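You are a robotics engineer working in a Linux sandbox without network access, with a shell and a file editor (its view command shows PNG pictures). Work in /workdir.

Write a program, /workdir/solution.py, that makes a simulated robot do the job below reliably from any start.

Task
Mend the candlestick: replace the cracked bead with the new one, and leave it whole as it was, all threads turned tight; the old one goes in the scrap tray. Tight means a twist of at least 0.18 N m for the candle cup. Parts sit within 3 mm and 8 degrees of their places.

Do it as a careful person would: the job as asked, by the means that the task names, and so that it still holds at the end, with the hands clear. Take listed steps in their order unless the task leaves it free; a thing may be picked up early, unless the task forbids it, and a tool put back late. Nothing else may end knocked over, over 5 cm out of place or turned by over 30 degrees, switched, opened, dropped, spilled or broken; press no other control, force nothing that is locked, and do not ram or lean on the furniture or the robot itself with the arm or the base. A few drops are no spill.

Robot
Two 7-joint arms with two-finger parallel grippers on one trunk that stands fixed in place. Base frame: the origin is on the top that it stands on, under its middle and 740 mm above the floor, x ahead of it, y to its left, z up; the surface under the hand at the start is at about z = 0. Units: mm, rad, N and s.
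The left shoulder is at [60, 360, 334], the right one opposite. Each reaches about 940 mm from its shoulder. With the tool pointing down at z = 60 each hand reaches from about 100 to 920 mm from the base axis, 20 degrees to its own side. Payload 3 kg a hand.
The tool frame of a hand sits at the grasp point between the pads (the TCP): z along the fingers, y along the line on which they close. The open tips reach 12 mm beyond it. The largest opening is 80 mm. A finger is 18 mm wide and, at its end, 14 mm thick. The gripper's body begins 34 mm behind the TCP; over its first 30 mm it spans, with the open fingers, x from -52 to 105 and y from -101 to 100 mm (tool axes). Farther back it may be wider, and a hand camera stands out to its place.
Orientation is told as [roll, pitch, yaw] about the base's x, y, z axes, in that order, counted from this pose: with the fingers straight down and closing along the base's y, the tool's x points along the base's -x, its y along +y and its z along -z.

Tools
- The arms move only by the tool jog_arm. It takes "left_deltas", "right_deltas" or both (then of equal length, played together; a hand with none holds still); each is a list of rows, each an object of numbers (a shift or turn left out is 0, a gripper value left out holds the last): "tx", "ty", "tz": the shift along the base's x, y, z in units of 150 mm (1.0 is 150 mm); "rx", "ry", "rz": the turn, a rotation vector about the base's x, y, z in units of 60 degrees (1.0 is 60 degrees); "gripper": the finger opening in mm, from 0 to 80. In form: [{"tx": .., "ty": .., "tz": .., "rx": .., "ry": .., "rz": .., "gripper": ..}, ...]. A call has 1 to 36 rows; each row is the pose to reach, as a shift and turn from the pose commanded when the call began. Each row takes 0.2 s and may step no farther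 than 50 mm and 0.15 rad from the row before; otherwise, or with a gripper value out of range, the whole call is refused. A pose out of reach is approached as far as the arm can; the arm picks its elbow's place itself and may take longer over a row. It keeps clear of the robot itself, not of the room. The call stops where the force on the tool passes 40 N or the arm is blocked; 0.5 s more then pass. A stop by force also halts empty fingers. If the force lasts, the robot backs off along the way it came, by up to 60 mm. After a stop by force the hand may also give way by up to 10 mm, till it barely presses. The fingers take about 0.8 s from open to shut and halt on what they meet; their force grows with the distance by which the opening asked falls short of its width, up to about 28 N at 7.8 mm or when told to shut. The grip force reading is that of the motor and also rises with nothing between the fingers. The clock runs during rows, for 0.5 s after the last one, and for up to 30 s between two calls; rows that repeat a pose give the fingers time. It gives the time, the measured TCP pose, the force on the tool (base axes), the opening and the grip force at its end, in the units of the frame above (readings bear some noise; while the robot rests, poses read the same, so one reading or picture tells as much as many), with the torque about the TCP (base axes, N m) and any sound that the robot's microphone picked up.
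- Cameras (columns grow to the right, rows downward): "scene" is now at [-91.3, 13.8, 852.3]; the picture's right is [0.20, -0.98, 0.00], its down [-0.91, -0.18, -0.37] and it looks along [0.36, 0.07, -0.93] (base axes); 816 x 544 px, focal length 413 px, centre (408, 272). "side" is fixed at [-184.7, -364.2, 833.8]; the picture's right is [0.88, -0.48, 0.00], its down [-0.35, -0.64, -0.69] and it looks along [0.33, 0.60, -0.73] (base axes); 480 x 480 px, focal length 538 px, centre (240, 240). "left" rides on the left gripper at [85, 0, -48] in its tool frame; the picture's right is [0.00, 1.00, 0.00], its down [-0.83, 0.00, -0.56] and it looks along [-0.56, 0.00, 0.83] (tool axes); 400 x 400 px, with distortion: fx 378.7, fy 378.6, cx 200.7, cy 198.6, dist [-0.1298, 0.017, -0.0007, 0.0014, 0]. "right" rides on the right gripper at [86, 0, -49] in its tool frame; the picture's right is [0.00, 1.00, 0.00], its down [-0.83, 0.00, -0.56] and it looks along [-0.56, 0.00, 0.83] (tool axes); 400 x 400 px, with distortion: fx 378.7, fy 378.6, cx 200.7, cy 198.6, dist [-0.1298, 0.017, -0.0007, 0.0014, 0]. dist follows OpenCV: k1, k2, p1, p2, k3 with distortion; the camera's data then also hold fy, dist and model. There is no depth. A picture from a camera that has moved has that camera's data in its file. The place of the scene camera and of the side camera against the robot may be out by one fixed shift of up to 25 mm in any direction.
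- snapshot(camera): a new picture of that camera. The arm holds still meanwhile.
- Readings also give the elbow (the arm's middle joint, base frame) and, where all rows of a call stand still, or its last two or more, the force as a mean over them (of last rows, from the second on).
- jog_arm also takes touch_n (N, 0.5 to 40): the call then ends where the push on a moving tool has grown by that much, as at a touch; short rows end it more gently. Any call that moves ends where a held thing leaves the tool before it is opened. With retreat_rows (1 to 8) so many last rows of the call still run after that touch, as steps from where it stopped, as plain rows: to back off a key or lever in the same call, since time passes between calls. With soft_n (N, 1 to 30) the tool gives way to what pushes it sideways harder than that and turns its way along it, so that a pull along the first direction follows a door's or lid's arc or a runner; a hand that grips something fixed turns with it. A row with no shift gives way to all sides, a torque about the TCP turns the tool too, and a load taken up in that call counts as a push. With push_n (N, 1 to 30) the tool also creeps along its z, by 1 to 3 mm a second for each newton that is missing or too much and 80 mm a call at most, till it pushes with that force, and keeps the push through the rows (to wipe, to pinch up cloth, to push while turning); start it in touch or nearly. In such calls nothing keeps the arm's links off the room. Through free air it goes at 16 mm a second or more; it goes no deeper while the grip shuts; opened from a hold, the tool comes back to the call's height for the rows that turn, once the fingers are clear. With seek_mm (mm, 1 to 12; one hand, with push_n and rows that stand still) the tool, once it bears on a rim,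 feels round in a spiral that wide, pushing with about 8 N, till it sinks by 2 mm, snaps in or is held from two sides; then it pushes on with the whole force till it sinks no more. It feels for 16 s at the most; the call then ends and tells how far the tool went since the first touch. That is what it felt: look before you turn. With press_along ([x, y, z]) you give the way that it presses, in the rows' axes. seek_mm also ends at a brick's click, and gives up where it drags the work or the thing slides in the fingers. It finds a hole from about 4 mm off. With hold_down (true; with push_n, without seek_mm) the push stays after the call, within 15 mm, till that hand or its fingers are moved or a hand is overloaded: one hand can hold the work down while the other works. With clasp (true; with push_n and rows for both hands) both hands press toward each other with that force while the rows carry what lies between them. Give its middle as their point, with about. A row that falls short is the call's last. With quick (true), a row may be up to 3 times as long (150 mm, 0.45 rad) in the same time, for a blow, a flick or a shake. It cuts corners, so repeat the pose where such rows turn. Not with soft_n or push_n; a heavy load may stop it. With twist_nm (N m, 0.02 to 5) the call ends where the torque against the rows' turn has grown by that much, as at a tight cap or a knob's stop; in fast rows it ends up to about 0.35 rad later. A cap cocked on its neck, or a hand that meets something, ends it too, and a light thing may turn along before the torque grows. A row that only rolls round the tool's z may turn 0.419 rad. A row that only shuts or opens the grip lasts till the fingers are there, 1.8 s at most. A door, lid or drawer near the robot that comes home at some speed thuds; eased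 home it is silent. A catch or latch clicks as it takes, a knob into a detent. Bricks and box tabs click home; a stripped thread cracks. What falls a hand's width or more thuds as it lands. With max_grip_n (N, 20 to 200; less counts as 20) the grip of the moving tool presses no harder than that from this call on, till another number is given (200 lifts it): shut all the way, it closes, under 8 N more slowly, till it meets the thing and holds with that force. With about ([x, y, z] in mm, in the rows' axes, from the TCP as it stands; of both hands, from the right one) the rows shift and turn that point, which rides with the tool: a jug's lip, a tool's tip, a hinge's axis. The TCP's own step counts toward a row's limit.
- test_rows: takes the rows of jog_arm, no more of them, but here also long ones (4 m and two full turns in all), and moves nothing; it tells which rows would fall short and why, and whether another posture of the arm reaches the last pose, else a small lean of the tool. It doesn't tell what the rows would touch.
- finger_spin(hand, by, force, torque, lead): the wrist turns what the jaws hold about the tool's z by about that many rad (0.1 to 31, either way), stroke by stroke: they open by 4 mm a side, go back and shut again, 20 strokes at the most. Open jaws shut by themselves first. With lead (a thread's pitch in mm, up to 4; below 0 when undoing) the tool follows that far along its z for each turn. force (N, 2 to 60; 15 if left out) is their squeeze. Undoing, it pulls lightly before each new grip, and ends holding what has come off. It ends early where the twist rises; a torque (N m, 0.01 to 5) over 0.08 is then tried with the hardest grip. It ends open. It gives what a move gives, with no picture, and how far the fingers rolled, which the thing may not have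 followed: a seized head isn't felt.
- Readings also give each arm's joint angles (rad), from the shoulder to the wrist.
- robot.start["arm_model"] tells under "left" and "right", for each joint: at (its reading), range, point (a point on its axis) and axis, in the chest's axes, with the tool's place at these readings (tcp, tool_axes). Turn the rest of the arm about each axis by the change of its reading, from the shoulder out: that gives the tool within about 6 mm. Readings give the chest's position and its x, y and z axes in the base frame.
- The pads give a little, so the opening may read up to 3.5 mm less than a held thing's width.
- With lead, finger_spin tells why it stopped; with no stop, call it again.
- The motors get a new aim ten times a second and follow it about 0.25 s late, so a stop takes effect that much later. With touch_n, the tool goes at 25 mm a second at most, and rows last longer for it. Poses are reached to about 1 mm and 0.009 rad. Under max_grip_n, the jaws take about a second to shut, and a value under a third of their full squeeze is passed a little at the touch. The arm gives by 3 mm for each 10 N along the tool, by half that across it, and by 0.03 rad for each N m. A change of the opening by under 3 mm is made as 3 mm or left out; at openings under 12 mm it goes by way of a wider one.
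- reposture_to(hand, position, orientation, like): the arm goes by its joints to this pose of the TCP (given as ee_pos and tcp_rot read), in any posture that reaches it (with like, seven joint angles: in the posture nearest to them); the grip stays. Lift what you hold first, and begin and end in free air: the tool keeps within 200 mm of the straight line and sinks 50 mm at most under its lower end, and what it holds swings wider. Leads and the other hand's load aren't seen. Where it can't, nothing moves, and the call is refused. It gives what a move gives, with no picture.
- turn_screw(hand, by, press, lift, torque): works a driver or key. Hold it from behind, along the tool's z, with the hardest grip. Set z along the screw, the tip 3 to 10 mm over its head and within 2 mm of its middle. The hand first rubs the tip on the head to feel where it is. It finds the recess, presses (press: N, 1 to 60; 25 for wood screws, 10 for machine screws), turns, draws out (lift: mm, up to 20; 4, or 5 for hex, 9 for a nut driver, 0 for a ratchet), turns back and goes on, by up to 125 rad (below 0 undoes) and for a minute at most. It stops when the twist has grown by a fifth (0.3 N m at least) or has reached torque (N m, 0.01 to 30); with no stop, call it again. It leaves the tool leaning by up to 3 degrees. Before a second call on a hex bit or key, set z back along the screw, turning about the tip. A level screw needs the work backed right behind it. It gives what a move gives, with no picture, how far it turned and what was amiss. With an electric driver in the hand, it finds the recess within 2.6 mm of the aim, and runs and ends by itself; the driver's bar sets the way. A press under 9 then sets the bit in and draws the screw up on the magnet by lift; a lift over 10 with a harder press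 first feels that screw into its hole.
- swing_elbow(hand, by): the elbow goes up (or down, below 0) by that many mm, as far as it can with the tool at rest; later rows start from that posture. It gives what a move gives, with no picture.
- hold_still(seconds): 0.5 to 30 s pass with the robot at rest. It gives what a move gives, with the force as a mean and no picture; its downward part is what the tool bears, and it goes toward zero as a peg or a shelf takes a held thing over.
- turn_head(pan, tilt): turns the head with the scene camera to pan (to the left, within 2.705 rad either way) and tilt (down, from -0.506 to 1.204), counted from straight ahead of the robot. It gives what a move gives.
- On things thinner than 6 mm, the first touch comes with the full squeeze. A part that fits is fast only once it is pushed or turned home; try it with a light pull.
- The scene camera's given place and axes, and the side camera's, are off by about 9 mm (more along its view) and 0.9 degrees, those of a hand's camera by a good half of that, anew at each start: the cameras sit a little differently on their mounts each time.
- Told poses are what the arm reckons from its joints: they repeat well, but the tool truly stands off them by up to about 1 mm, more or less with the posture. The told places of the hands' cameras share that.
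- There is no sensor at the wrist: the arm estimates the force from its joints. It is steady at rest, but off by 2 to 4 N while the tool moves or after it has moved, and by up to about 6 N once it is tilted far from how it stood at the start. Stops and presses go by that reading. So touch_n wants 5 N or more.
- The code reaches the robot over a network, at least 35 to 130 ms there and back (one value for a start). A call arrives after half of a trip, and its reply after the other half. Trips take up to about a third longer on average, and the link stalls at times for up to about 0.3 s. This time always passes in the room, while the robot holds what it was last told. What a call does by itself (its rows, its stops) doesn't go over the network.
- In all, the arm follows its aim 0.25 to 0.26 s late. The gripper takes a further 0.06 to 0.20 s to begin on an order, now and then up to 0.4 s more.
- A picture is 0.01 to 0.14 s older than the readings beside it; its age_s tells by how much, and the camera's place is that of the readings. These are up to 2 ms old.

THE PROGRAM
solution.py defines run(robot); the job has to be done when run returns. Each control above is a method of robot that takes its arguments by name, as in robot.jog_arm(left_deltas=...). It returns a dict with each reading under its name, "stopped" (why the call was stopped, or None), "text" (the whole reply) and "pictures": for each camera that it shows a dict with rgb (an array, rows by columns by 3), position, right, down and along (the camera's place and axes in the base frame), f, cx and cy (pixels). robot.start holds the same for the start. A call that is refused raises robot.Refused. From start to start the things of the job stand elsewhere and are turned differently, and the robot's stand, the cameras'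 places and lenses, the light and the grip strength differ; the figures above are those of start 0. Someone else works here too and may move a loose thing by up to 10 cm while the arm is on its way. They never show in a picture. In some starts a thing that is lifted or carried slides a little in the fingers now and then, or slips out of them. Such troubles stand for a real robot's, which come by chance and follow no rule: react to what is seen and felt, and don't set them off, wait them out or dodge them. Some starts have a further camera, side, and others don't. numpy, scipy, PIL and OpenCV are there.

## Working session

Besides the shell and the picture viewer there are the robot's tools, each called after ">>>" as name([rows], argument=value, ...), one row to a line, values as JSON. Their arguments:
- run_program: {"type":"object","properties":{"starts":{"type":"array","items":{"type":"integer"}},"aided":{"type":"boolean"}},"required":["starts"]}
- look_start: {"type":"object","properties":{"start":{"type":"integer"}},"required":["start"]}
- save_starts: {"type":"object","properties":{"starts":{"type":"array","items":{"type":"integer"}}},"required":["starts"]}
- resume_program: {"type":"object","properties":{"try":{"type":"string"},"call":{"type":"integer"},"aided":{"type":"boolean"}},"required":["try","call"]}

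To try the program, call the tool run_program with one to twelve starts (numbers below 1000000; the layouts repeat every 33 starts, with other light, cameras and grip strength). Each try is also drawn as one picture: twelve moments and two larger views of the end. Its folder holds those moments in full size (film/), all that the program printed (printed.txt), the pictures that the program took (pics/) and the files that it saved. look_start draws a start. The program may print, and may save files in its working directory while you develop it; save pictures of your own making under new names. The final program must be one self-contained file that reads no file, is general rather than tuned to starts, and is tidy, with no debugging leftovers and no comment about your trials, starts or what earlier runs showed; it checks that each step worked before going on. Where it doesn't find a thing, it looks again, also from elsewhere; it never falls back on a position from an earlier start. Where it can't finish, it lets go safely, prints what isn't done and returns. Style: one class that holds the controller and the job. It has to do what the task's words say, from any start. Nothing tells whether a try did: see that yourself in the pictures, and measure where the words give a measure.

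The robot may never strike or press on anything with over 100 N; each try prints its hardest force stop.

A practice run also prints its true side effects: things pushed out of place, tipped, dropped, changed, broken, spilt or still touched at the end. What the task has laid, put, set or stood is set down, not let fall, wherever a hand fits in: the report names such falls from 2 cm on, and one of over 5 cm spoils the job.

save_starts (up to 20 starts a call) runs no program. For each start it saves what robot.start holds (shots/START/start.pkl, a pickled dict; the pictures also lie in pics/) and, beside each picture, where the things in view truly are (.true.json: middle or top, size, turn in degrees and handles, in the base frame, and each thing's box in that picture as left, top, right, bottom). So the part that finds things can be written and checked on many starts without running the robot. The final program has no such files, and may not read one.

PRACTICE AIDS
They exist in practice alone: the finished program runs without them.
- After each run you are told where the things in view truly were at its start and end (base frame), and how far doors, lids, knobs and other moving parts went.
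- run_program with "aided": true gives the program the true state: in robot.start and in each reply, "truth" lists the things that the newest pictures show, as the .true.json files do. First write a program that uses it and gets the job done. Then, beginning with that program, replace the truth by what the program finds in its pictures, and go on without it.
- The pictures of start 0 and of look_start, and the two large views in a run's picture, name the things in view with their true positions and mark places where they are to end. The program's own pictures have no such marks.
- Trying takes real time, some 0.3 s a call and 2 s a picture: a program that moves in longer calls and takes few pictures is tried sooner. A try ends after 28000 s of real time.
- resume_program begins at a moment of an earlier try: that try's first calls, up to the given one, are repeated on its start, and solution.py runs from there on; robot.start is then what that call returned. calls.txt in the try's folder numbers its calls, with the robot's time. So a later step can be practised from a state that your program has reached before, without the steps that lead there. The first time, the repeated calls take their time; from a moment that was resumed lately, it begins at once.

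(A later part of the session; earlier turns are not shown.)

```bash
cd /workdir; sed -n 330,760p solution.py
```

```text
    def ways(self, places, turns, spare=None, opening=80, extra=0.0):
        """Rate the ways in which an arm can follow one of several paths of the tool.

        places and turns hold one path to a row, extra a cost for each path. Gives a list of
        (cost, row, first posture), the best first.
        """
        turns = np.broadcast_to(turns, places.shape + (3,))
        obstacles = self.obstacles(spare)
        balls = self.hand_balls(places, turns, opening)[..., :-1, :]
        palm = balls[..., :len(PALM), :]
        palm[..., 3] += 2
        room = np.minimum(self.gaps(balls, obstacles).min((1, 2)), (palm[..., 2] - palm[..., 3]).min((1, 2)))
        found = [(row, q) for row in np.flatnonzero(room > 2) for q in self.postures(places[row, 0], turns[row, 0])]
        if not found:
            return []
        rows, begin = (np.array(column) for column in zip(*found))
        here = self.joints()
        cost = (np.broadcast_to(extra, room.shape) + 6 / room.clip(2, 40))[rows]
        cost = cost + 0.5 * np.linalg.norm((begin - here) * EFFORT, axis=1) + 0.25 * (begin[:, [1, 2, 4]] ** 2).sum(1)
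        cost += 3 * (abs(begin[:, 4]) > 1.8) + 3 * self.akin(begin, self.awkward[self.hand])
        joints, worst = begin, np.zeros(len(rows))
        for k in range(places.shape[1]):
            after = self.follow(joints, places[rows, k], turns[rows, k])
            slack, clear = self.slack(after), self.arm_room(after, obstacles)
            worst = np.maximum(worst, 0.3 / slack.clip(0.01, 0.5) + 40 / clear.clip(1, 70))
            keep = (slack > 0.04) & (clear > 12) & (abs(after - joints)[:, :6].max(1) < 0.35)
            rows, begin, cost, joints, worst = rows[keep], begin[keep], cost[keep], after[keep], worst[keep]
            if not len(rows):
                return []
        return [(cost[i] + worst[i], rows[i], begin[i]) for i in np.argsort(cost + worst)]

    def akin(self, postures, others):
        """For each posture, how many of the others are like it in their joints, plus how many in the tool's pose."""
        def tool(joints):
            places, turns = self.chain(joints)
            return np.c_[places[:, 6] / 40, turns[:, 6].reshape(-1, 9) / 0.3]

        pairs = (postures / 0.55, others / 0.55), (tool(postures), tool(others))
        return sum(np.exp(-cdist(*pair, "sqeuclidean")).sum(1) for pair in pairs)

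    def advance(self, begin, end, clear):
        """The share of each line from a posture in begin to one in end along which clear holds."""
        begin, end = np.broadcast_arrays(begin, end)
        step = 0.03 / (np.linalg.norm((end - begin) * EFFORT, axis=1) + 1e-6)
        done, going = np.zeros(len(begin)), np.arange(len(begin))
        while len(going):
            share = np.minimum(done[going, None] + step[going, None] * np.arange(1, 7), 1)
            passed = clear(begin[going, None] + share[..., None] * (end - begin)[going, None]).cumprod(1)
            done[going] = np.maximum(done[going], (share * passed).max(1))
            going = going[(passed[:, -1] > 0) & (share[:, -1] < 1)]
        return done

    def route(self, goal, barred):
        """Postures that lead to goal in straight lines of the joints, clear of things and of the barred postures.

        Random branches grow from both ends till two of them can be joined, with less room asked as time goes on.
        """
        ends, obstacles = np.array([self.joints(), goal]), self.obstacles()
        at_ends, trees = self.rooms(ends, obstacles), [[[end]] for end in ends]

        def clear(joints):
            away = np.linalg.norm((joints[..., None, :] - ends) * EFFORT, axis=-1)
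            needed = (at_ends - 2 + 40 * away[..., None]).min(-2).clip(None, asked)
            free = (self.rooms(joints, obstacles) > needed).all(-1)
            for posture in barred:
                free &= np.linalg.norm((joints - posture) * EFFORT, axis=-1) >= (away.min(-1) / 2).clip(None, 0.3)
            return free

        old = [0, 0]
        for asked in np.r_[25, np.arange(25, 10, -1), np.full(45, 10)]:
            tips = [np.array([branch[-1] for branch in tree]) for tree in trees]
            apart = cdist(tips[0] * EFFORT, tips[1] * EFFORT)
            apart += self.rng.uniform(size=apart.shape)
            pairs = {(i, apart[i].argmin()) for i in range(old[0], len(tips[0]))}
            pairs |= {(apart[:, j].argmin(), j) for j in range(old[1], len(tips[1]))}
            near, far = np.array(sorted(pairs), int).reshape(-1, 2).T
            joined = self.advance(tips[0][near], tips[1][far], clear) == 1
            paths = [trees[0][i] + trees[1][j][::-1] for i, j in zip(near[joined], far[joined])]
            if paths:
                return self.shorten(min(paths, key=self.length), clear)
            old = [len(tree) for tree in trees]
            for tree, known in zip(trees, tips):
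                tree += [tree[stem] + [tip] for stem, tip in self.sprouts(known, clear)]
        return []

    def sprouts(self, known, clear, count=16):
        """Random postures, mostly with the hand higher, that can be reached from known ones: (which, posture)."""
        places, turns = (values[:, 6] for values in self.chain(known))
        weights = np.exp(places[:, 2].clip(0, 330) / 300)
        stems = self.rng.choice(len(known), count, p=weights / weights.sum())
        shifts = self.rng.normal(0, 40, (count, 3)) + 60 * UP * (places[stems, 2:] < 300)
        aims = self.follow(known[stems], places[stems] + shifts, turns[stems])
        aims += self.rng.normal(0, 0.7, (count, 7)) * self.rng.uniform(size=(count, 1)) ** 2 / EFFORT
        aims = aims.clip(self.limits[:, 0] + 0.2, self.limits[:, 1] - 0.2)
        return [(stem, known[stem] + (1 if share == 1 else 0.8 * share) * (aim - known[stem]))
                for stem, aim, share in zip(stems, aims, self.advance(known[stems], aims, clear)) if share > 0.3]

    @staticmethod
    def length(path):
        return np.linalg.norm(np.diff(path, axis=0) * EFFORT, axis=1).sum()

    def shorten(self, path, clear):
        """Cut the corners of a path of postures and draw it taut; gives it without its first."""
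        kept = path[:1]
        while len(path) > 1:
            reached = self.advance(path[0], np.array(path[1:]), clear) == 1
            path = path[1 + np.flatnonzero(reached).max(initial=0):]
            kept.append(path[0])
        for k in [*range(1, len(kept) - 1)] * 4:
            before, via, after = kept[k - 1:k + 2]
            options = via + ((before + after) / 2 - via) * self.rng.uniform(-0.6, 1.2, (8, 7)).clip(0, 1)
            for end in (before, after):
                options = options[self.advance(end, options, clear) == 1]
            kept[k] = min([via, *options], key=lambda option: self.length([before, option, after]))
        return kept[1:]

    # ------------------------------------------------------------------ moves

    def reading(self, name, hand=None):
        return np.array(self.now[f"{hand or self.hand}_{name}"], float)

    def joints(self, hand=None):
        return self.reading("joint angles", hand)

    def pose(self):
        return self.reading("ee_pos"), Rotation.from_euler("xyz", self.reading("tcp_rot")).as_matrix() @ DOWN

    def origin(self):
        """The pose from which rows count: the one last commanded, unless the tool didn't get there."""
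        place, turn = self.pose()
        return self.commanded if np.linalg.norm(self.commanded[0] - place) < 2 else (place, turn)

    def jog(self, rows, **limits):
        """Play rows of (shift, turn vector); tells why the call was stopped, if it was."""
        keys, (place, turn) = ("tx", "ty", "tz", "rx", "ry", "rz"), self.origin()
        deltas = [dict(zip(keys, map(float, (*(shift / 150), *(twist * 3 / math.pi))))) for shift, twist in rows]
        self.now = self.robot.jog_arm(**{self.hand + "_deltas": deltas}, **limits)
        shift, twist = rows[-1]
        aimed = place + shift, Rotation.from_rotvec(twist).as_matrix() @ turn
        self.commanded = self.pose() if self.now["stopped"] else aimed
        return self.now["stopped"]

    def slide(self, place, turn=None, step=25.0, **limits):
        """Move the tool along a straight line, by step mm a row."""
        here, axes = self.origin()
        twist = np.zeros(3) if turn is None else Rotation.from_matrix(turn @ axes.T).as_rotvec()
        count = min(36, math.ceil(max(np.linalg.norm(place - here) / step, np.linalg.norm(twist) / 0.12, 1)))
        return self.jog([((place - here) * t, twist * t) for t in np.arange(1, count + 1) / count], **limits)

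    def reach(self, place, turn, step=25.0, **limits):
        """Slide to a pose; tells whether the tool got there."""
        for _ in range(2):
            if self.slide(place, turn, step, **limits):
                break
            if np.linalg.norm(place - self.pose()[0]) < 2:
                return True
        return False

    def roll(self, angle, step, pause=0, **limits):
        """Turn the upright tool about its own axis, anticlockwise as seen from above."""
        count = math.ceil(abs(angle) / step)
        twist = -angle * self.pose()[1][:, 2]
        return self.jog([(np.zeros(3), twist * max(k, 0) / count) for k in range(1 - pause, count + 1)], **limits)

    def grip(self, opening):
        self.now = self.robot.jog_arm(**{self.hand + "_deltas": [{"gripper": float(opening)}]})

    def back_away(self):
        """Shift the tool a little, to where the arm has the most room."""
        place, turn = self.pose()
        places = place + np.r_[self.ring(30, 0, 8), self.ring(21, 21, 8), [30 * UP]]
        joints = self.follow(np.tile(self.joints(), (len(places), 1)), places, turn)
        room = self.rooms(joints, self.obstacles()).min(-1) - 100 * (self.slack(joints) < 0)
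        self.slide(places[room.argmax()], step=10)

    def shun(self, joints):
        """Remember a posture that brought trouble, so that others are preferred."""
        self.awkward[self.hand] = np.r_[self.awkward[self.hand], [joints]]

    def hop(self, joints):
        """Go by the joints to a nearby posture; tells whether the robot would."""
        place, turn = (values[6] for values in self.chain(joints))
        try:
            self.now = self.robot.reposture_to(hand=self.hand, position=place.tolist(), like=joints.tolist(),
                                               orientation=Rotation.from_matrix(turn @ DOWN).as_euler("xyz").tolist())
        except self.robot.Refused:
            return False
        self.commanded = place, turn
        self.check(not self.now["stopped"], f"the arm was stopped on its way: {self.now['stopped']}")
        return True

    def travel(self, goal):
        """Take the arm to a posture, planning anew where it refuses a hop or strays; tells whether it got there."""
        barred = []
        for _ in range(5):
            path = [self.joints(), *self.route(goal, barred)]
            hops = [joints for here, via in zip(path, path[1:])
                    for joints in np.linspace(here, via, 2 + int(abs((via - here) * EFFORT).max() / 0.9))[1:]]
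            for joints in hops:
                if not self.hop(joints):
                    barred.append((self.joints() + joints) / 2)
                    self.back_away()
                    break
                if joints is hops[-1]:
                    return abs(self.chain(self.joints())[0] - self.chain(goal)[0]).max() < 30
                if abs(self.joints() - joints).max() > 0.15:
                    break
            if not hops:
                self.back_away()
            if not hops or len(barred) > 2:
                break
        return False

    def enter(self, ways):
        """Travel to the start of the best way that can be got to, and give its row."""
        tried = []
        for _, row, joints in ways:
            if len(tried) < 6 and all(abs(joints - other).max() > 0.4 for other in tried):
                if self.travel(joints):
                    self.entered = [joints]
                    return row
                tried.append(joints)
                self.shun(joints)
        raise LookupError(f"the {self.hand} arm has no clear way there")

    @staticmethod
    def check(condition, trouble):
        if not condition:
            raise RuntimeError(trouble)

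    def stand_by(self):
        """Hold the hand high at its own side, the narrow side of the shoulder toward the candlestick."""
        facing = 0.0
        if self.stick is not None:
            x, y, _ = self.stick - SHOULDER[self.hand]
            facing = math.atan2(y * SENSE[self.hand][0], x)
        self.enter((0, 0, REST + share * facing * SWIVEL) for share in (1, 0.6, 0))

    # ------------------------------------------------------------------ pictures

    @staticmethod
    def frame(axis):
        """The shortest turn that takes the vertical to axis."""
        pivot = np.cross(UP, axis) + [1e-9, 0, 0]
        angle = math.atan2(np.linalg.norm(pivot), axis[2])
        return Rotation.from_rotvec(pivot / np.linalg.norm(pivot) * angle).as_matrix()

    @staticmethod
    def ring(radius, height, count=16):
        angles = np.arange(count) * 2 * np.pi / count
        return np.stack([radius * np.cos(angles), radius * np.sin(angles), np.full(count, height)], 1)

    @staticmethod
    def grid(centre, radius, step):
        """A column of level points around centre."""
        ticks = np.arange(-radius, radius + step / 2, step)
        return centre + np.stack(np.meshgrid(ticks, ticks, [0]), -1).reshape(-1, 1, 3)

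    def view(self, camera=None):
        """Take a picture and prepare it for the search of colours and edges."""
        camera = camera or self.hand
        view = dict(self.robot.snapshot(camera=camera)["pictures"][camera], camera=camera, likeness={})
        view["axes"] = np.array([view["right"], view["down"], view["along"]], float).T
        view["rgb"] = np.asarray(view["rgb"], np.float32)
        soft = cv2.GaussianBlur(view["rgb"], (0, 0), 1.0) + 6
        view["light"] = soft.mean(2)
        chroma = np.log(soft[..., [0, 2]] / soft[..., 1:2])
        table = self.sample(chroma, self.project(view, self.grid(MIDDLE, 170, 8)))[:, 0]
        table = table[np.linalg.norm(table - TABLE_COLOUR, axis=1) < 0.12]
        if camera not in self.cast and len(table) > 150:
            self.cast[camera] = np.median(table, 0) - TABLE_COLOUR
        view["chroma"] = (chroma - self.cast.get(camera, 0)).astype(np.float32)
        view["blinds"] = []
        if camera in HANDS:
            (place, turn), gap = self.pose(), self.reading("opening") / 2
            finger = np.array([(x, gap + y, z) for x in (-11, 11) for y, z in ((0, 13), (16, 13), (0, -34), (30, -34))])
            view["blinds"] = [place + (finger * [1, side, 1]) @ turn.T for side in (-1, 1)]
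        return view

    def likeness(self, view, name):
        """How much each pixel looks like the colour of a thing, from 0 to 1."""
        if name == "dark":
            return np.log(view["light"]) / -0.45
        if name == "ground":
            return np.maximum(self.likeness(view, "table"), self.likeness(view, "tray"))
        if name not in view["likeness"]:
            a, b, spread = (np.array(value, np.float32) for value in COLOURS[name])
            along = ((view["chroma"] - a) @ (b - a) / ((b - a) @ (b - a))).clip(0, 1)
            off = view["chroma"] - a - along[..., None] * (b - a)
            view["likeness"][name] = np.exp(-(off ** 2).sum(2) / (2 * spread ** 2))
        return view["likeness"][name]

    def eye(self, view):
        """A camera's place and axes, with what has been learnt about its mount."""
        mount = self.mount[view["camera"]]
        return view["position"] + view["axes"] @ mount[:3], view["axes"] @ Rotation.from_rotvec(mount[3:]).as_matrix()

    def project(self, view, points):
        """The pixels at which a picture shows points."""
        place, axes = self.eye(view)
        local = (points - place) @ axes
        x, y = (np.clip(local[..., k] / local[..., 2].clip(10, None), -1.3, 1.3) for k in (0, 1))
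        k1, k2, p1, p2, k3 = view.get("dist", (0, 0, 0, 0, 0))
        r = x * x + y * y
        gain = 1 + r * (k1 + r * (k2 + r * k3))
        x, y = x * gain + 2 * p1 * x * y + p2 * (r + 2 * x * x), y * gain + p1 * (r + 2 * y * y) + 2 * p2 * x * y
        return np.stack([view["f"] * x + view["cx"], view.get("fy", view["f"]) * y + view["cy"]], -1)

    def ahead(self, view, points):
        """Which points lie in front of the camera."""
        place, axes = self.eye(view)
        return (points - place) @ axes[:, 2] > 20

    @staticmethod
    def sample(image, pixels):
        """An image's values at a table of pixels; zero outside."""
        return cv2.remap(image, pixels.astype(np.float32), None, cv2.INTER_LINEAR)

    def stack_bodies(self, place, stack):
        """The candlestick with these parts on it, as (name, middle, axes) for each body."""
        bodies = [("foot", place, np.eye(3))] + [(name, place + PARTS[name]["seat"] * UP, np.eye(3)) for name in stack]
        return bodies + ([] if "cup" in stack else [("rod " + stack[-1], place, np.eye(3))])

    @staticmethod
    def pieces(name):
        """The convex pieces of a body; "rod" with a part's name is the bare rod above that part."""
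        if not name.startswith("rod"):
            return SHAPES[name]
        under = PARTS[name.split()[1]]
        return [[(3, under["seat"] + under["height"] / 2), (3, ROD_TOP - 0.8), (2.2, ROD_TOP)]]

    def outlines(self, view, bodies, others=()):
        """The visible outlines of bodies, which others may hide, and a mask of all that they cover.

        Each outline is (index of the body, points in its frame, normals in the picture, colour inside).
        """
        eye = self.eye(view)[0]
        solids = [(np.linalg.norm(middle + axes[:, 2] * np.mean(piece, 0)[1] - eye), index, piece)
                  for index, (name, middle, axes) in enumerate([*bodies, *others]) if self.ahead(view, middle)
                  for piece in self.pieces(name)]
        solids += [(0, None, blind) for blind in view["blinds"]]
        covered = np.zeros(view["light"].shape, np.uint8)
        found = []

        def add(index, loop, colour, low=-np.inf, high=np.inf):
            pixels = self.project(view, middle + loop @ axes.T)
            length = np.r_[0, np.linalg.norm(np.roll(pixels, -1, 0) - pixels, axis=1).clip(1e-6).cumsum()]
            steps = np.linspace(0, length[-1], int(np.clip(length[-1] / 5, 16, 90)), endpoint=False)
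            points, before, after = (
                np.stack([np.interp(steps + d, length[:-1], c, period=length[-1]) for c in loop.T], 1)
                for d in (0, -1.5, 1.5))
            at, before, after = (self.project(view, middle + p @ axes.T) for p in (points, before, after))
            normals = (after - before)[:, ::-1] * [1, -1]
            normals *= np.sign(((at - at.mean(0)) * normals).sum()) / (np.linalg.norm(normals, axis=1)[:, None] + 1e-9)
            seen = ((at > 2) & (at < np.array(covered.shape[::-1]) - 3)).all(1)
            seen &= (self.sample(covered, at[None])[0] == 0) & (points[:, 2] > low + 0.1) & (points[:, 2] < high - 0.1)
            if seen.any():
                found.append((index, points[seen], normals[seen], colour))

        for _, index, piece in sorted(solids, key=first):
            if index is None:
                hull = cv2.convexHull(self.project(view, piece).astype(np.float32))[:, 0]
            else:
                name, middle, axes = [*bodies, *others][index]
                surface = np.concatenate([self.ring(radius, height, 64) for radius, height in piece])
                pixels = self.project(view, middle + surface @ axes.T).astype(np.float32)
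                corners = cv2.convexHull(pixels, returnPoints=False)[:, 0]
                hull = pixels[corners]
                lowest, last = piece == self.pieces(name)[0], piece == self.pieces(name)[-1]
                joints = -np.inf if lowest else piece[0][1], np.inf if last else piece[-1][1]
                if index < len(bodies) and np.ptp(hull, axis=0).min() > 1:
                    colour = name if name in COLOURS else "dark" if name == "foot" else None
                    add(index, surface[corners], colour, *joints)
                    for radius, height, inside, steep in RINGS.get(name.split()[0], ()) * last:
                        sight = (eye - middle) @ axes - height * UP
                        if sight[2] * np.sign(height) > steep * np.linalg.norm(sight):
                            add(index, self.ring(radius, height, 64), inside)
            cv2.fillConvexPoly(covered, hull.round().astype(np.int32), 255)
            cv2.polylines(covered, [hull.round().astype(np.int32)], True, 255, 3)
        return found, covered

    def edges(self, view, pixels, normals, colour, reach):
        """The best edge within reach of each pixel along its normal: how far out, and whether it is clear."""
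        steps = np.arange(-reach - 4, reach + 4.01, 0.5)
        rays = pixels[:, None] + steps[:, None] * normals[:, None]
        aside = normals[:, None, ::-1] * [1, -1]
        profile = np.mean([self.sample(view["rgb"], rays + aside * d) for d in (-1.2, 0, 1.2)], 0)
        profile = 255 * (profile / 255) ** 2
        slope = profile[:, 7:-5] - profile[:, 5:-7] + 0.6 * (profile[:, 8:-4] - profile[:, 4:-8])
        strength = np.linalg.norm(slope, axis=2)
        merit = strength / (2 * profile[:, 6:-6].mean(2) + 25) * np.exp(-0.3 * (steps[6:-6] / reach) ** 2)
        if colour in ("dark", "bright"):
            merit *= (slope.sum(2) > 0) == (colour == "dark")
        elif colour:
            like = self.sample(self.likeness(view, colour), rays)
            merit *= (0.35 + like[:, :-12]) * (1.2 - like[:, 12:])
        inside = ((rays > 1) & (rays < np.array(view["light"].shape[::-1]) - 2)).all(2)
        merit *= inside[:, 4:-8] & inside[:, 8:-4]
        peaks = (strength[:, 1:-1] >= strength[:, :-2]) & (strength[:, 1:-1] > strength[:, 2:])
        rows, best = np.arange(len(pixels)), (merit[:, 1:-1] * peaks).argmax(1) + 1
        a, b, c = (strength[rows, best + d] for d in (-1, 0, 1))
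        offset = steps[best + 6] + 0.25 * (c - a) / np.maximum(2 * b - a - c, 1e-6)
        return offset, peaks[rows, best - 1] & (merit[rows, best] > 0.05)

    def fit(self, views, build, spread, reaches=(7, 4, 2.5), others=()):
        """Fit the bodies that build(values) gives to the edges in views.

        spread tells how far each value may lie from zero. Gives the values, for each body the share
        of its outline that was found in its place, and a merit by which to compare fits.
        """
        values = np.zeros(len(spread))
        for reach in reaches:
            bodies, marks = build(values), []
            for view in views:
                for index, points, normals, colour in self.outlines(view, bodies, others)[0]:
                    pixels = self.project(view, bodies[index][1] + points @ bodies[index][2].T)
                    offset, clear = self.edges(view, pixels, normals, colour, reach)
                    marks.append((view, index, points, normals, (pixels * normals).sum(1) + offset, clear))

            def misses(values):
                bodies = build(values)
                return [(self.project(view, bodies[index][1] + points @ bodies[index][2].T) * normals).sum(1) - edge
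                        for view, index, points, normals, edge, _ in marks]

            def errors(values):
                off = np.concatenate([[]] + [miss[mark[-1]] for miss, mark in zip(misses(values), marks)])
                scale = reach / 4
                return np.r_[np.sign(off) * scale * np.sqrt(np.log1p((off / scale) ** 2)), values / spread]

            values = least_squares(errors, values, x_scale=spread, max_nfev=15).x
```

```bash
cd /workdir; sed -n 760,1130p solution.py
```

```text
            values = least_squares(errors, values, x_scale=spread, max_nfev=15).x
        sought, found = np.zeros((2, len(build(values))))
        for miss, mark in zip(misses(values), marks):
            sought[mark[1]] += len(miss)
            found[mark[1]] += (mark[-1] & (abs(miss) < 1.4)).sum()
        return values, found / sought.clip(8), (found - 0.4 * sought).sum()

    def bodies(self, but=None):
        """The candlestick, the loose parts and the held one as they are known, except but."""
        found = [(name, centre, self.frame(axis)) for name, (centre, axis) in self.loose.items() if name != but]
        if self.stick is not None and but != "stick":
            found += self.stack_bodies(self.stick, self.stack)
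        if self.held and but != self.held[0]:
            (name, centre, axis), (place, turn) = self.held, self.pose()
            found.append((name, place + turn @ centre, self.frame(turn @ axis)))
        return found

    def probes(self, name):
        """Sets of a colour, points about a thing's place that show it, and points that don't."""
        ring = self.ring
        if name == "stick":
            radius, height, seat = itemgetter("radius", "height", "seat")(PARTS[self.stack[-1]])
            return [("dark", ring(45, 17), ring(60, 0)), ("table", ring(62, 0), ring(10, 51)),
                    (self.stack[-1], ring(0.75 * radius, seat + 0.3 * height), ring(40, seat))]
        if name == "tray":
            edge = ring(2, 0, 24) + [0, 0, 1]
            edge[:, :2] /= abs(edge[:, :2]).max(1, keepdims=True)
            inner, outer = (edge * [TRAY[0] + d, TRAY[1] + d, 18] for d in (-6, 8))
            return [("tray", inner, outer), ("table", outer, inner)]
        if name == "leaflet":
            length, depth, height = LEAFLET
            edge = [(u, 0) for u in np.linspace(-1, 1, 12)] + [(u, v) for u in (-1, 1) for v in (0.1, 0.2, 0.3, 0.4)]
            inner = np.array([(u * (length - 9), depth * (v - 0.96), height * (v + 0.04)) for u, v in edge])
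            outer = np.array([(u * (length + 12), depth * (v - 1) - (0 if v else 12), height * v) for u, v in edge])
            return [("paper", inner, outer), ("table", outer, inner)]
        radius = PARTS[name]["radius"]
        inner, outer = np.r_[ring(0.72 * radius, 0, 12), ring(0.45 * radius, 0, 6)], ring(34, 0)
        return [(name, inner, outer), ("ground", outer, inner)]

    def locate(self, view, name, centre, radius):
        """Search a picture for a thing within radius of centre: its rough place, yaw and score."""
        free = (self.outlines(view, [], self.bodies(name))[1] == 0).astype(np.float32)
        if name in PARTS and self.leaflet is not None:
            ticks = np.linspace(-1, 1, 15)
            tent = np.array([(u, v, 1 - abs(v)) for u in ticks for v in ticks]) * LEAFLET
            tent = tent @ self.spin(2, self.leaflet[2]).T + [*self.leaflet[:2], 0]
            pixels = self.project(view, tent[self.ahead(view, tent)])
            if len(pixels):
                cv2.fillConvexPoly(free, cv2.convexHull(pixels.round().astype(np.int32)), 0)
        probes = [(np.dstack([self.likeness(view, colour) * free, free]), *sides)
                  for colour, *sides in self.probes(name)]
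        yaws = {"tray": YAWS[:12], "leaflet": np.arange(-8, 9) * 0.08 - np.pi / 2}.get(name, np.zeros(1))
        step = {"tray": 9, "leaflet": 12}.get(name, max(3, radius / 80))
        for fine in (False, True):
            places, scores = self.grid(centre, radius, step), []
            for yaw in yaws:
                score = np.ones(len(places))
                for thing, blank in self.blanks:
                    score *= (thing != name) | (np.linalg.norm(places[:, 0, :2] - blank[:2], axis=1) > 25)
                for image, *sides in probes:
                    inner, outer = (self.sample(image, self.project(view, places + side @ self.spin(2, yaw).T)).mean(1)
                                    for side in sides)
                    contrast = inner[:, 0] / (inner[:, 1] + 1e-6) - outer[:, 0] / (outer[:, 1] + 1e-6)
                    in_view = np.minimum(inner[:, 1], outer[:, 1])
                    score = score * contrast.clip(0, 1.2) * (2.5 * in_view - 0.5).clip(0, 1)
                scores.append(score ** (1 / len(probes)))
            scores = np.array(scores)
            row, best = np.unravel_index(scores.argmax(), scores.shape)
            if fine:
                weight = (scores - 0.95 * scores.max()).clip(0) + 1e-12
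                return weight.sum(0) @ places[:, 0] / weight.sum(), weight.sum(1) @ yaws / weight.sum(), scores.max()
            centre, radius, step = places[best, 0], 2 * step, step / 4
            yaws = yaws[row] + (np.arange(-4, 5) * (yaws[1] - yaws[0]) / 4 if len(yaws) > 1 else np.zeros(1))

    # ------------------------------------------------------------------ finding things

    def watch(self, target, distance, lean, extra=0.0):
        """Take a picture of target with the hand's camera, from the side that is easiest."""
        turns = self.aim(YAWS, lean)
        places = target - turns @ (LENS + distance * SIGHT)
        ways = self.ways(places[:, None], turns[:, None], extra=extra)
        row = self.enter(way for way in ways if self.rooms(way[2], self.obstacles()).min() > 15)
        return self.view(), YAWS[row]

    def notice(self, view, name, centre=MIDDLE, radius=420):
        """Note where a picture shows a thing; tells whether it does."""
        height = PARTS[name]["height"] / 2 if name in PARTS else 0
        place, yaw, score = self.locate(view, name, np.array([*centre[:2], height]), radius)
        if score < 0.5:
            return False
        if name in PARTS:
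            self.loose[name] = place, UP
        else:
            setattr(self, name, place if name == "stick" else (*place[:2], yaw))
        return True

    def survey(self):
        """Get both arms out of the way and look over the table from the head."""
        for self.hand in HANDS:
            self.stand_by()
        self.now = self.robot.turn_head(pan=0.0, tilt=1.2)
        self.overview = self.view("scene")
        self.notice(self.overview, "leaflet", *LEAFLET_SITE)
        self.lost = [name for name in ("stick", "tray", "new") if not self.notice(self.overview, name)]
        self.surveyed = self.stick
        if self.stick is not None:
            self.take_over(min(HANDS, key=self.handicap))

    def handicap(self, hand):
        """What it costs an arm to work at the candlestick."""
        self.hand = hand
        turns = self.aim(YAWS, PARTS["cracked"]["lean"])
        paths = self.paths(np.tile(self.stick + PARTS["cracked"]["seat"] * UP, (len(YAWS), 1)), turns, 100)
        ways = self.strokes(np.pi)[0], self.ways(paths, turns[:, None], "cracked", 60)
        return sum(way[0][0] if way else 50 for way in ways) + self.stick[1] * SHOULDER[hand][1] / 40000

    def take_over(self, hand):
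        """Go on with this hand, the other standing by."""
        self.swap = False
        self.hand = HANDS[1 - HANDS.index(hand)]
        self.stand_by()
        self.hand = hand

    def lookouts(self):
        """Pictures in which to search, from more and more places."""
        yield self.view()
        self.stand_by()
        yield self.view("scene")
        for x, y in ((90, 0), (250, -180), (250, 180), (60, 190), (60, -190), (330, 0), (300, 400), (300, -400)):
            try:
                yield self.watch(np.array([x, y, 0.0]), 380, 0.7)[0]
            except LookupError:
                continue

    def search(self, name):
        """Find a thing that isn't where it was thought to be."""
        if not self.on_rod(name) and not any(self.notice(view, name, MIDDLE, 480) for view in self.lookouts()):
            self.blanks = []
            self.troubles += 5
            raise RuntimeError(f"can't find {NAMES[name]}")
        self.lost.remove(name)

    def miss(self, name, place):
        """Give a thing up for lost, as it isn't at place."""
        self.loose.pop(name, None)
        self.lost.insert(0, name)
        self.blanks.append((name, place))
        raise RuntimeError(f"{NAMES[name]} isn't where it was")

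    def doubt(self, but):
        """Have the other loose things looked for again, as one of them may have been moved into the way."""
        self.lost += [name for name in (*self.loose, "tray") if name not in (but, "cracked", *self.lost)]

    def on_rod(self, name):
        """Look whether a lost part has dropped onto the rod."""
        next_up = [part for order in (FOUND, MENDED) for part in order[len(self.stack):][:1]]
        if self.stick is None or name in self.loose or name not in next_up:
            return False
        return self.joins_stack(self.watch(self.stick + 110 * UP, 220, 0.0)[0], name)

    def fit_stick(self, views, stack, reaches, mount=False):
        """Fit the candlestick, its parts with their play on the rod, and if asked the camera's mount."""
        guess = self.mount[self.hand]

        def build(values):
            if mount:
                self.mount[self.hand] = guess + values[-6:]
            bodies = self.stack_bodies(self.stick + [*values[:2], 0], stack)
            for k, name in enumerate(stack):
                play = [*values[3 + 2 * k:5 + 2 * k], values[2] * (name == "cup")]
                bodies[k + 1] = name, bodies[k + 1][1] + play, np.eye(3)
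            return bodies

        spread = [10, 10, 3] + [0.4, 0.4] * len(stack) + [5, 5, 7, 0.006, 0.006, 0.006] * mount
        values, support, _ = self.fit(views, build, np.array(spread), reaches, self.bodies("stick"))
        return build(values), support

    def sees_through(self, view, middle):
        """Whether the colour of the part under the top one shows where that one's middle should be."""
        if len(self.stack) < 2:
            return False
        top = PARTS[self.stack[-1]]
        pixels = self.project(view, middle + self.ring(0.6 * top["radius"], 0.3 * top["height"]))[None]
        under, own = (self.sample(self.likeness(view, name), pixels).mean() for name in self.stack[-2:])
        return under > own

    def top_part(self, view):
        """Measure the candlestick; gives the middle of its top part, or None where that doesn't show."""
        for again in (False, True):
            if again and not self.notice(view, "stick", self.stick, 130):
                break
            bodies, support = self.fit_stick([view], self.stack, (14, 7, 4, 2.5))
            middle = bodies[len(self.stack)][1]
            if min(support[len(self.stack)], np.sort(support)[-2]) > 0.45 and not self.sees_through(view, middle):
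                self.stick = bodies[0][1]
                return middle
        return None

    def sight_stick(self, view):
        """The middle of the candlestick's top part; gives the candlestick up for lost if it doesn't show."""
        middle = self.top_part(view)
        return self.miss("stick", self.stick) if middle is None else middle

    def joins_stack(self, view, name):
        """Count a part as being on the rod if a picture shows it there; tells whether it does."""
        self.stack.append(name)
        if self.top_part(view) is None:
            self.stack.pop()
        return name in self.stack

    def calibrate(self):
        """Learn how the hand's camera sits from several views of the candlestick, and right the survey."""
        views, yaws = [], []
        for height, distance, lean in ((120, 235, 0.0), (135, 200, 0.0), (150, 180, 0.6), (160, 150, 0.0)):
            alike = sum(np.maximum(np.cos(YAWS - yaw) + 0.4, 0) for yaw in yaws) if lean == 0 else 0
            try:
                view, yaw = self.watch(self.stick + height * UP, distance, lean, 3 * alike)
            except LookupError:
                continue
            if not views and not self.notice(view, "stick", self.stick, 130):
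                self.miss("stick", self.stick)
            views.append(view)
            yaws += [yaw] * (lean == 0)
        if len(views) < 3:
            raise LookupError(f"the {self.hand} arm has too few views of the candlestick")
        for _ in range(3):
            bodies, support = self.fit_stick(views, self.stack, (24, 14, 8, 4, 2.5), mount=True)
            self.stick = bodies[0][1]
        if min(np.median(support), support[len(self.stack)]) < 0.6:
            self.mount[self.hand] = np.zeros(6)
            raise RuntimeError("the views of the candlestick don't agree")
        if not self.calibrated and self.surveyed is not None and np.linalg.norm(self.stick - self.surveyed) < 55:
            self.mount["scene"][:3] = (self.stick - self.surveyed) @ self.overview["axes"]
            self.notice(self.overview, "leaflet", *LEAFLET_SITE)
            for name in {"tray", "new"} - set(self.lost):
                self.notice(self.overview, name)
        self.calibrated.add(self.hand)

    def resting(self, name, place, axis):
        """The middle of a part that lies at place with its axis so, on the table or in the tray."""
        level = (np.concatenate(SHAPES[name]) @ [math.hypot(*axis[:2]), -axis[2]]).max()
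        return np.array([*place[:2], level + TRAY[3] * self.in_tray(place)])

    def in_tray(self, place, margin=0):
        if self.tray is None:
            return False
        local = (place[:2] - self.tray[:2]) @ self.spin(2, self.tray[2])[:2, :2]
        return bool((abs(local) < np.array(TRAY[:2]) - margin).all())

    def bore_shade(self, view, name, middle, axis):
        """How much darker than the bead around it the bore's nearer opening looks; zero where it can't be seen."""
        sight = self.eye(view)[0] - middle
        if name == "cup" or abs(axis @ sight) < 0.4 * np.linalg.norm(sight):
            return 0
        end = PARTS[name]["height"] / 2 * np.sign(axis @ sight)
        rings = np.stack([self.ring(2, end), self.ring(7, end)]) @ self.frame(axis).T
        bore, around = self.sample(view["light"], self.project(view, middle + rings))
        return np.clip(1 - np.median(bore) / np.median(around), 0, 0.6) if around.all() else 0

    def sight_loose(self, view, name):
        """Measure where a loose part lies and how; gives its middle and its axis."""
        known, (x, y, z) = self.loose[name]
        if not self.notice(view, name, known, 130):
            self.miss(name, known)
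        place, others = self.loose[name][0], self.bodies(name)
        blob = np.float32(self.likeness(view, name) * (self.outlines(view, [], others)[1] == 0) > 0.5)
        for _ in range(3):
            places = self.grid(place, 27, 1.5)
            place = np.average(places[:, 0], 0, self.sample(blob, self.project(view, places))[:, 0] + 1e-3)

        def attempt(shift, yaw, tilt, give):
            def build(values):
                axis = self.spin(2, yaw + values[3]) @ self.spin(1, tilt + values[4]) @ UP
                return [(name, self.resting(name, place + shift, axis) + values[:3], self.frame(axis))]

            values, support, merit = self.fit([view], build, np.array([8, 8, 0.5, 0.3, give]), (16, 9, 5, 2.5), others)
            _, centre, axes = build(values)[0]
            ray = centre - self.eye(view)[0]
            merit += 25 * self.bore_shade(view, name, centre, axes[:, 2])
            return merit, support[0], centre - values[2] * ray / ray[2], axes[:, 2]

        best = max((attempt(shift, 0, 0, 1e-4) for shift in (0 * UP, *self.ring(5, 0, 5))), key=first)
        if best[1] < 0.8 or z < 0.98:
            tilts, give = CUP_TILTS if name == "cup" else BEAD_TILTS
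            starts = [(known - place, math.atan2(y, x), math.atan2(math.hypot(x, y), z))]
            starts += [(0, yaw, tilt) for yaw in YAWS[::2] for tilt in tilts]
            tilted = max((attempt(*start, give) for start in starts), key=first)
            best = tilted if tilted[0] > best[0] + 5 * (z > 0.98) and tilted[3][2] < 0.98 else best
        if best[1] < 0.45:
            self.miss(name, place)
        self.loose[name] = best[2:]
        return best[2:]

    def sight_held(self, view):
        """Measure how the held part sits between the fingers; tells whether it could be made out."""
        (name, centre, axis), (place, turn) = self.held, self.pose()
        view = dict(view, blinds=[])

        def attempt(sag, tilt):
            def posed(values):
                return centre + values[:3] - sag * UP @ turn, Rotation.from_rotvec([*values[3:], 0]).apply(axis)

            def build(values):
                middle, along = posed(values)
                return [(name, place + turn @ middle, self.frame(turn @ along))]

            values, support, merit = self.fit([view], build, np.array([0.8, 1, 0.8, tilt / 10, tilt]), (12, 6, 3, 2.5))
            return merit, support[0], *posed(values)

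        best = attempt(0, 1e-4)
        for tilt, margin in ((1e-4, 6), (0.15, 8)):
            other = max((attempt(sag, tilt) for sag in (-3, 0, 3, 6, 10)), key=first)
            if other[0] > best[0] + margin and (tilt < 0.1 or other[3] @ axis < math.cos(0.07)):
                best = other
        if best[1] > 0.5:
            self.held = name, *best[2:]
        return best[1] > 0.5

    # ------------------------------------------------------------------ handling the parts

    @staticmethod
    def paths(places, turns, rise=0):
        """For each pose, the tool's path in along its own axis and then straight up by rise."""
        back = turns[:, :, 2] * BACK_OFF
        ups = [places + height * UP for height in np.linspace(0, rise, 4)[1:] if rise]
        return np.stack([places - back, places - back / 2, places, *ups], 1)

    @staticmethod
    def finger_drop(name, turns):
        """How far the lowest corner of the fingers lies under the TCP when they stand around a part."""
        spread = PARTS[name]["width"] / 2 + 22
        return 9 * abs(turns[..., 2, 0]) + spread * abs(turns[..., 2, 1]) - 12 * turns[..., 2, 2]

    def grasp(self, name, centre, turns):
        """Where the TCP goes to take a part, high enough for the fingers to clear the table."""
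        places = centre - turns @ PARTS[name]["hold"]
        lowest = TRAY[3] * self.in_tray(centre) + self.finger_drop(name, turns) + 1.3
        places[..., 2] = np.maximum(places[..., 2], lowest)
        return places

    def holding(self):
        return self.reading("opening") > 10

    def snug(self):
        """Whether the fingers stand as far apart as the held part is wide."""
        return -5 < self.reading("opening") - PARTS[self.held[0]]["width"] < 1.5

    def seize(self, name, centre, axis, turn):
        """Go in from the look-out pose and shut the fingers on a part."""
        place = self.grasp(name, centre, turn)
        self.grip(PARTS[name]["width"] + 16)
        self.slide(place - (BACK_OFF - 8) * turn[:, 2], turn)
        if self.reach(place, turn, 6, touch_n=10):
            self.grip(0)
            here, axes = self.pose()
            self.held = name, (centre - here) @ axes * [1, 0, 1], axis @ axes
            self.gauged = self.reading("opening")
            if self.snug():
                return
        elif name in self.loose:
            self.doubt(name)
        self.let_go(name)
        raise RuntimeError(f"the fingers missed {NAMES[name]}")

    def let_go(self, name):
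        """Open the fingers and draw them back along their own line."""
        self.grip(PARTS[name]["width"] + 14)
        self.held = None
        place, turn = self.pose()
        self.slide(place - BACK_OFF * turn[:, 2], step=15)
```

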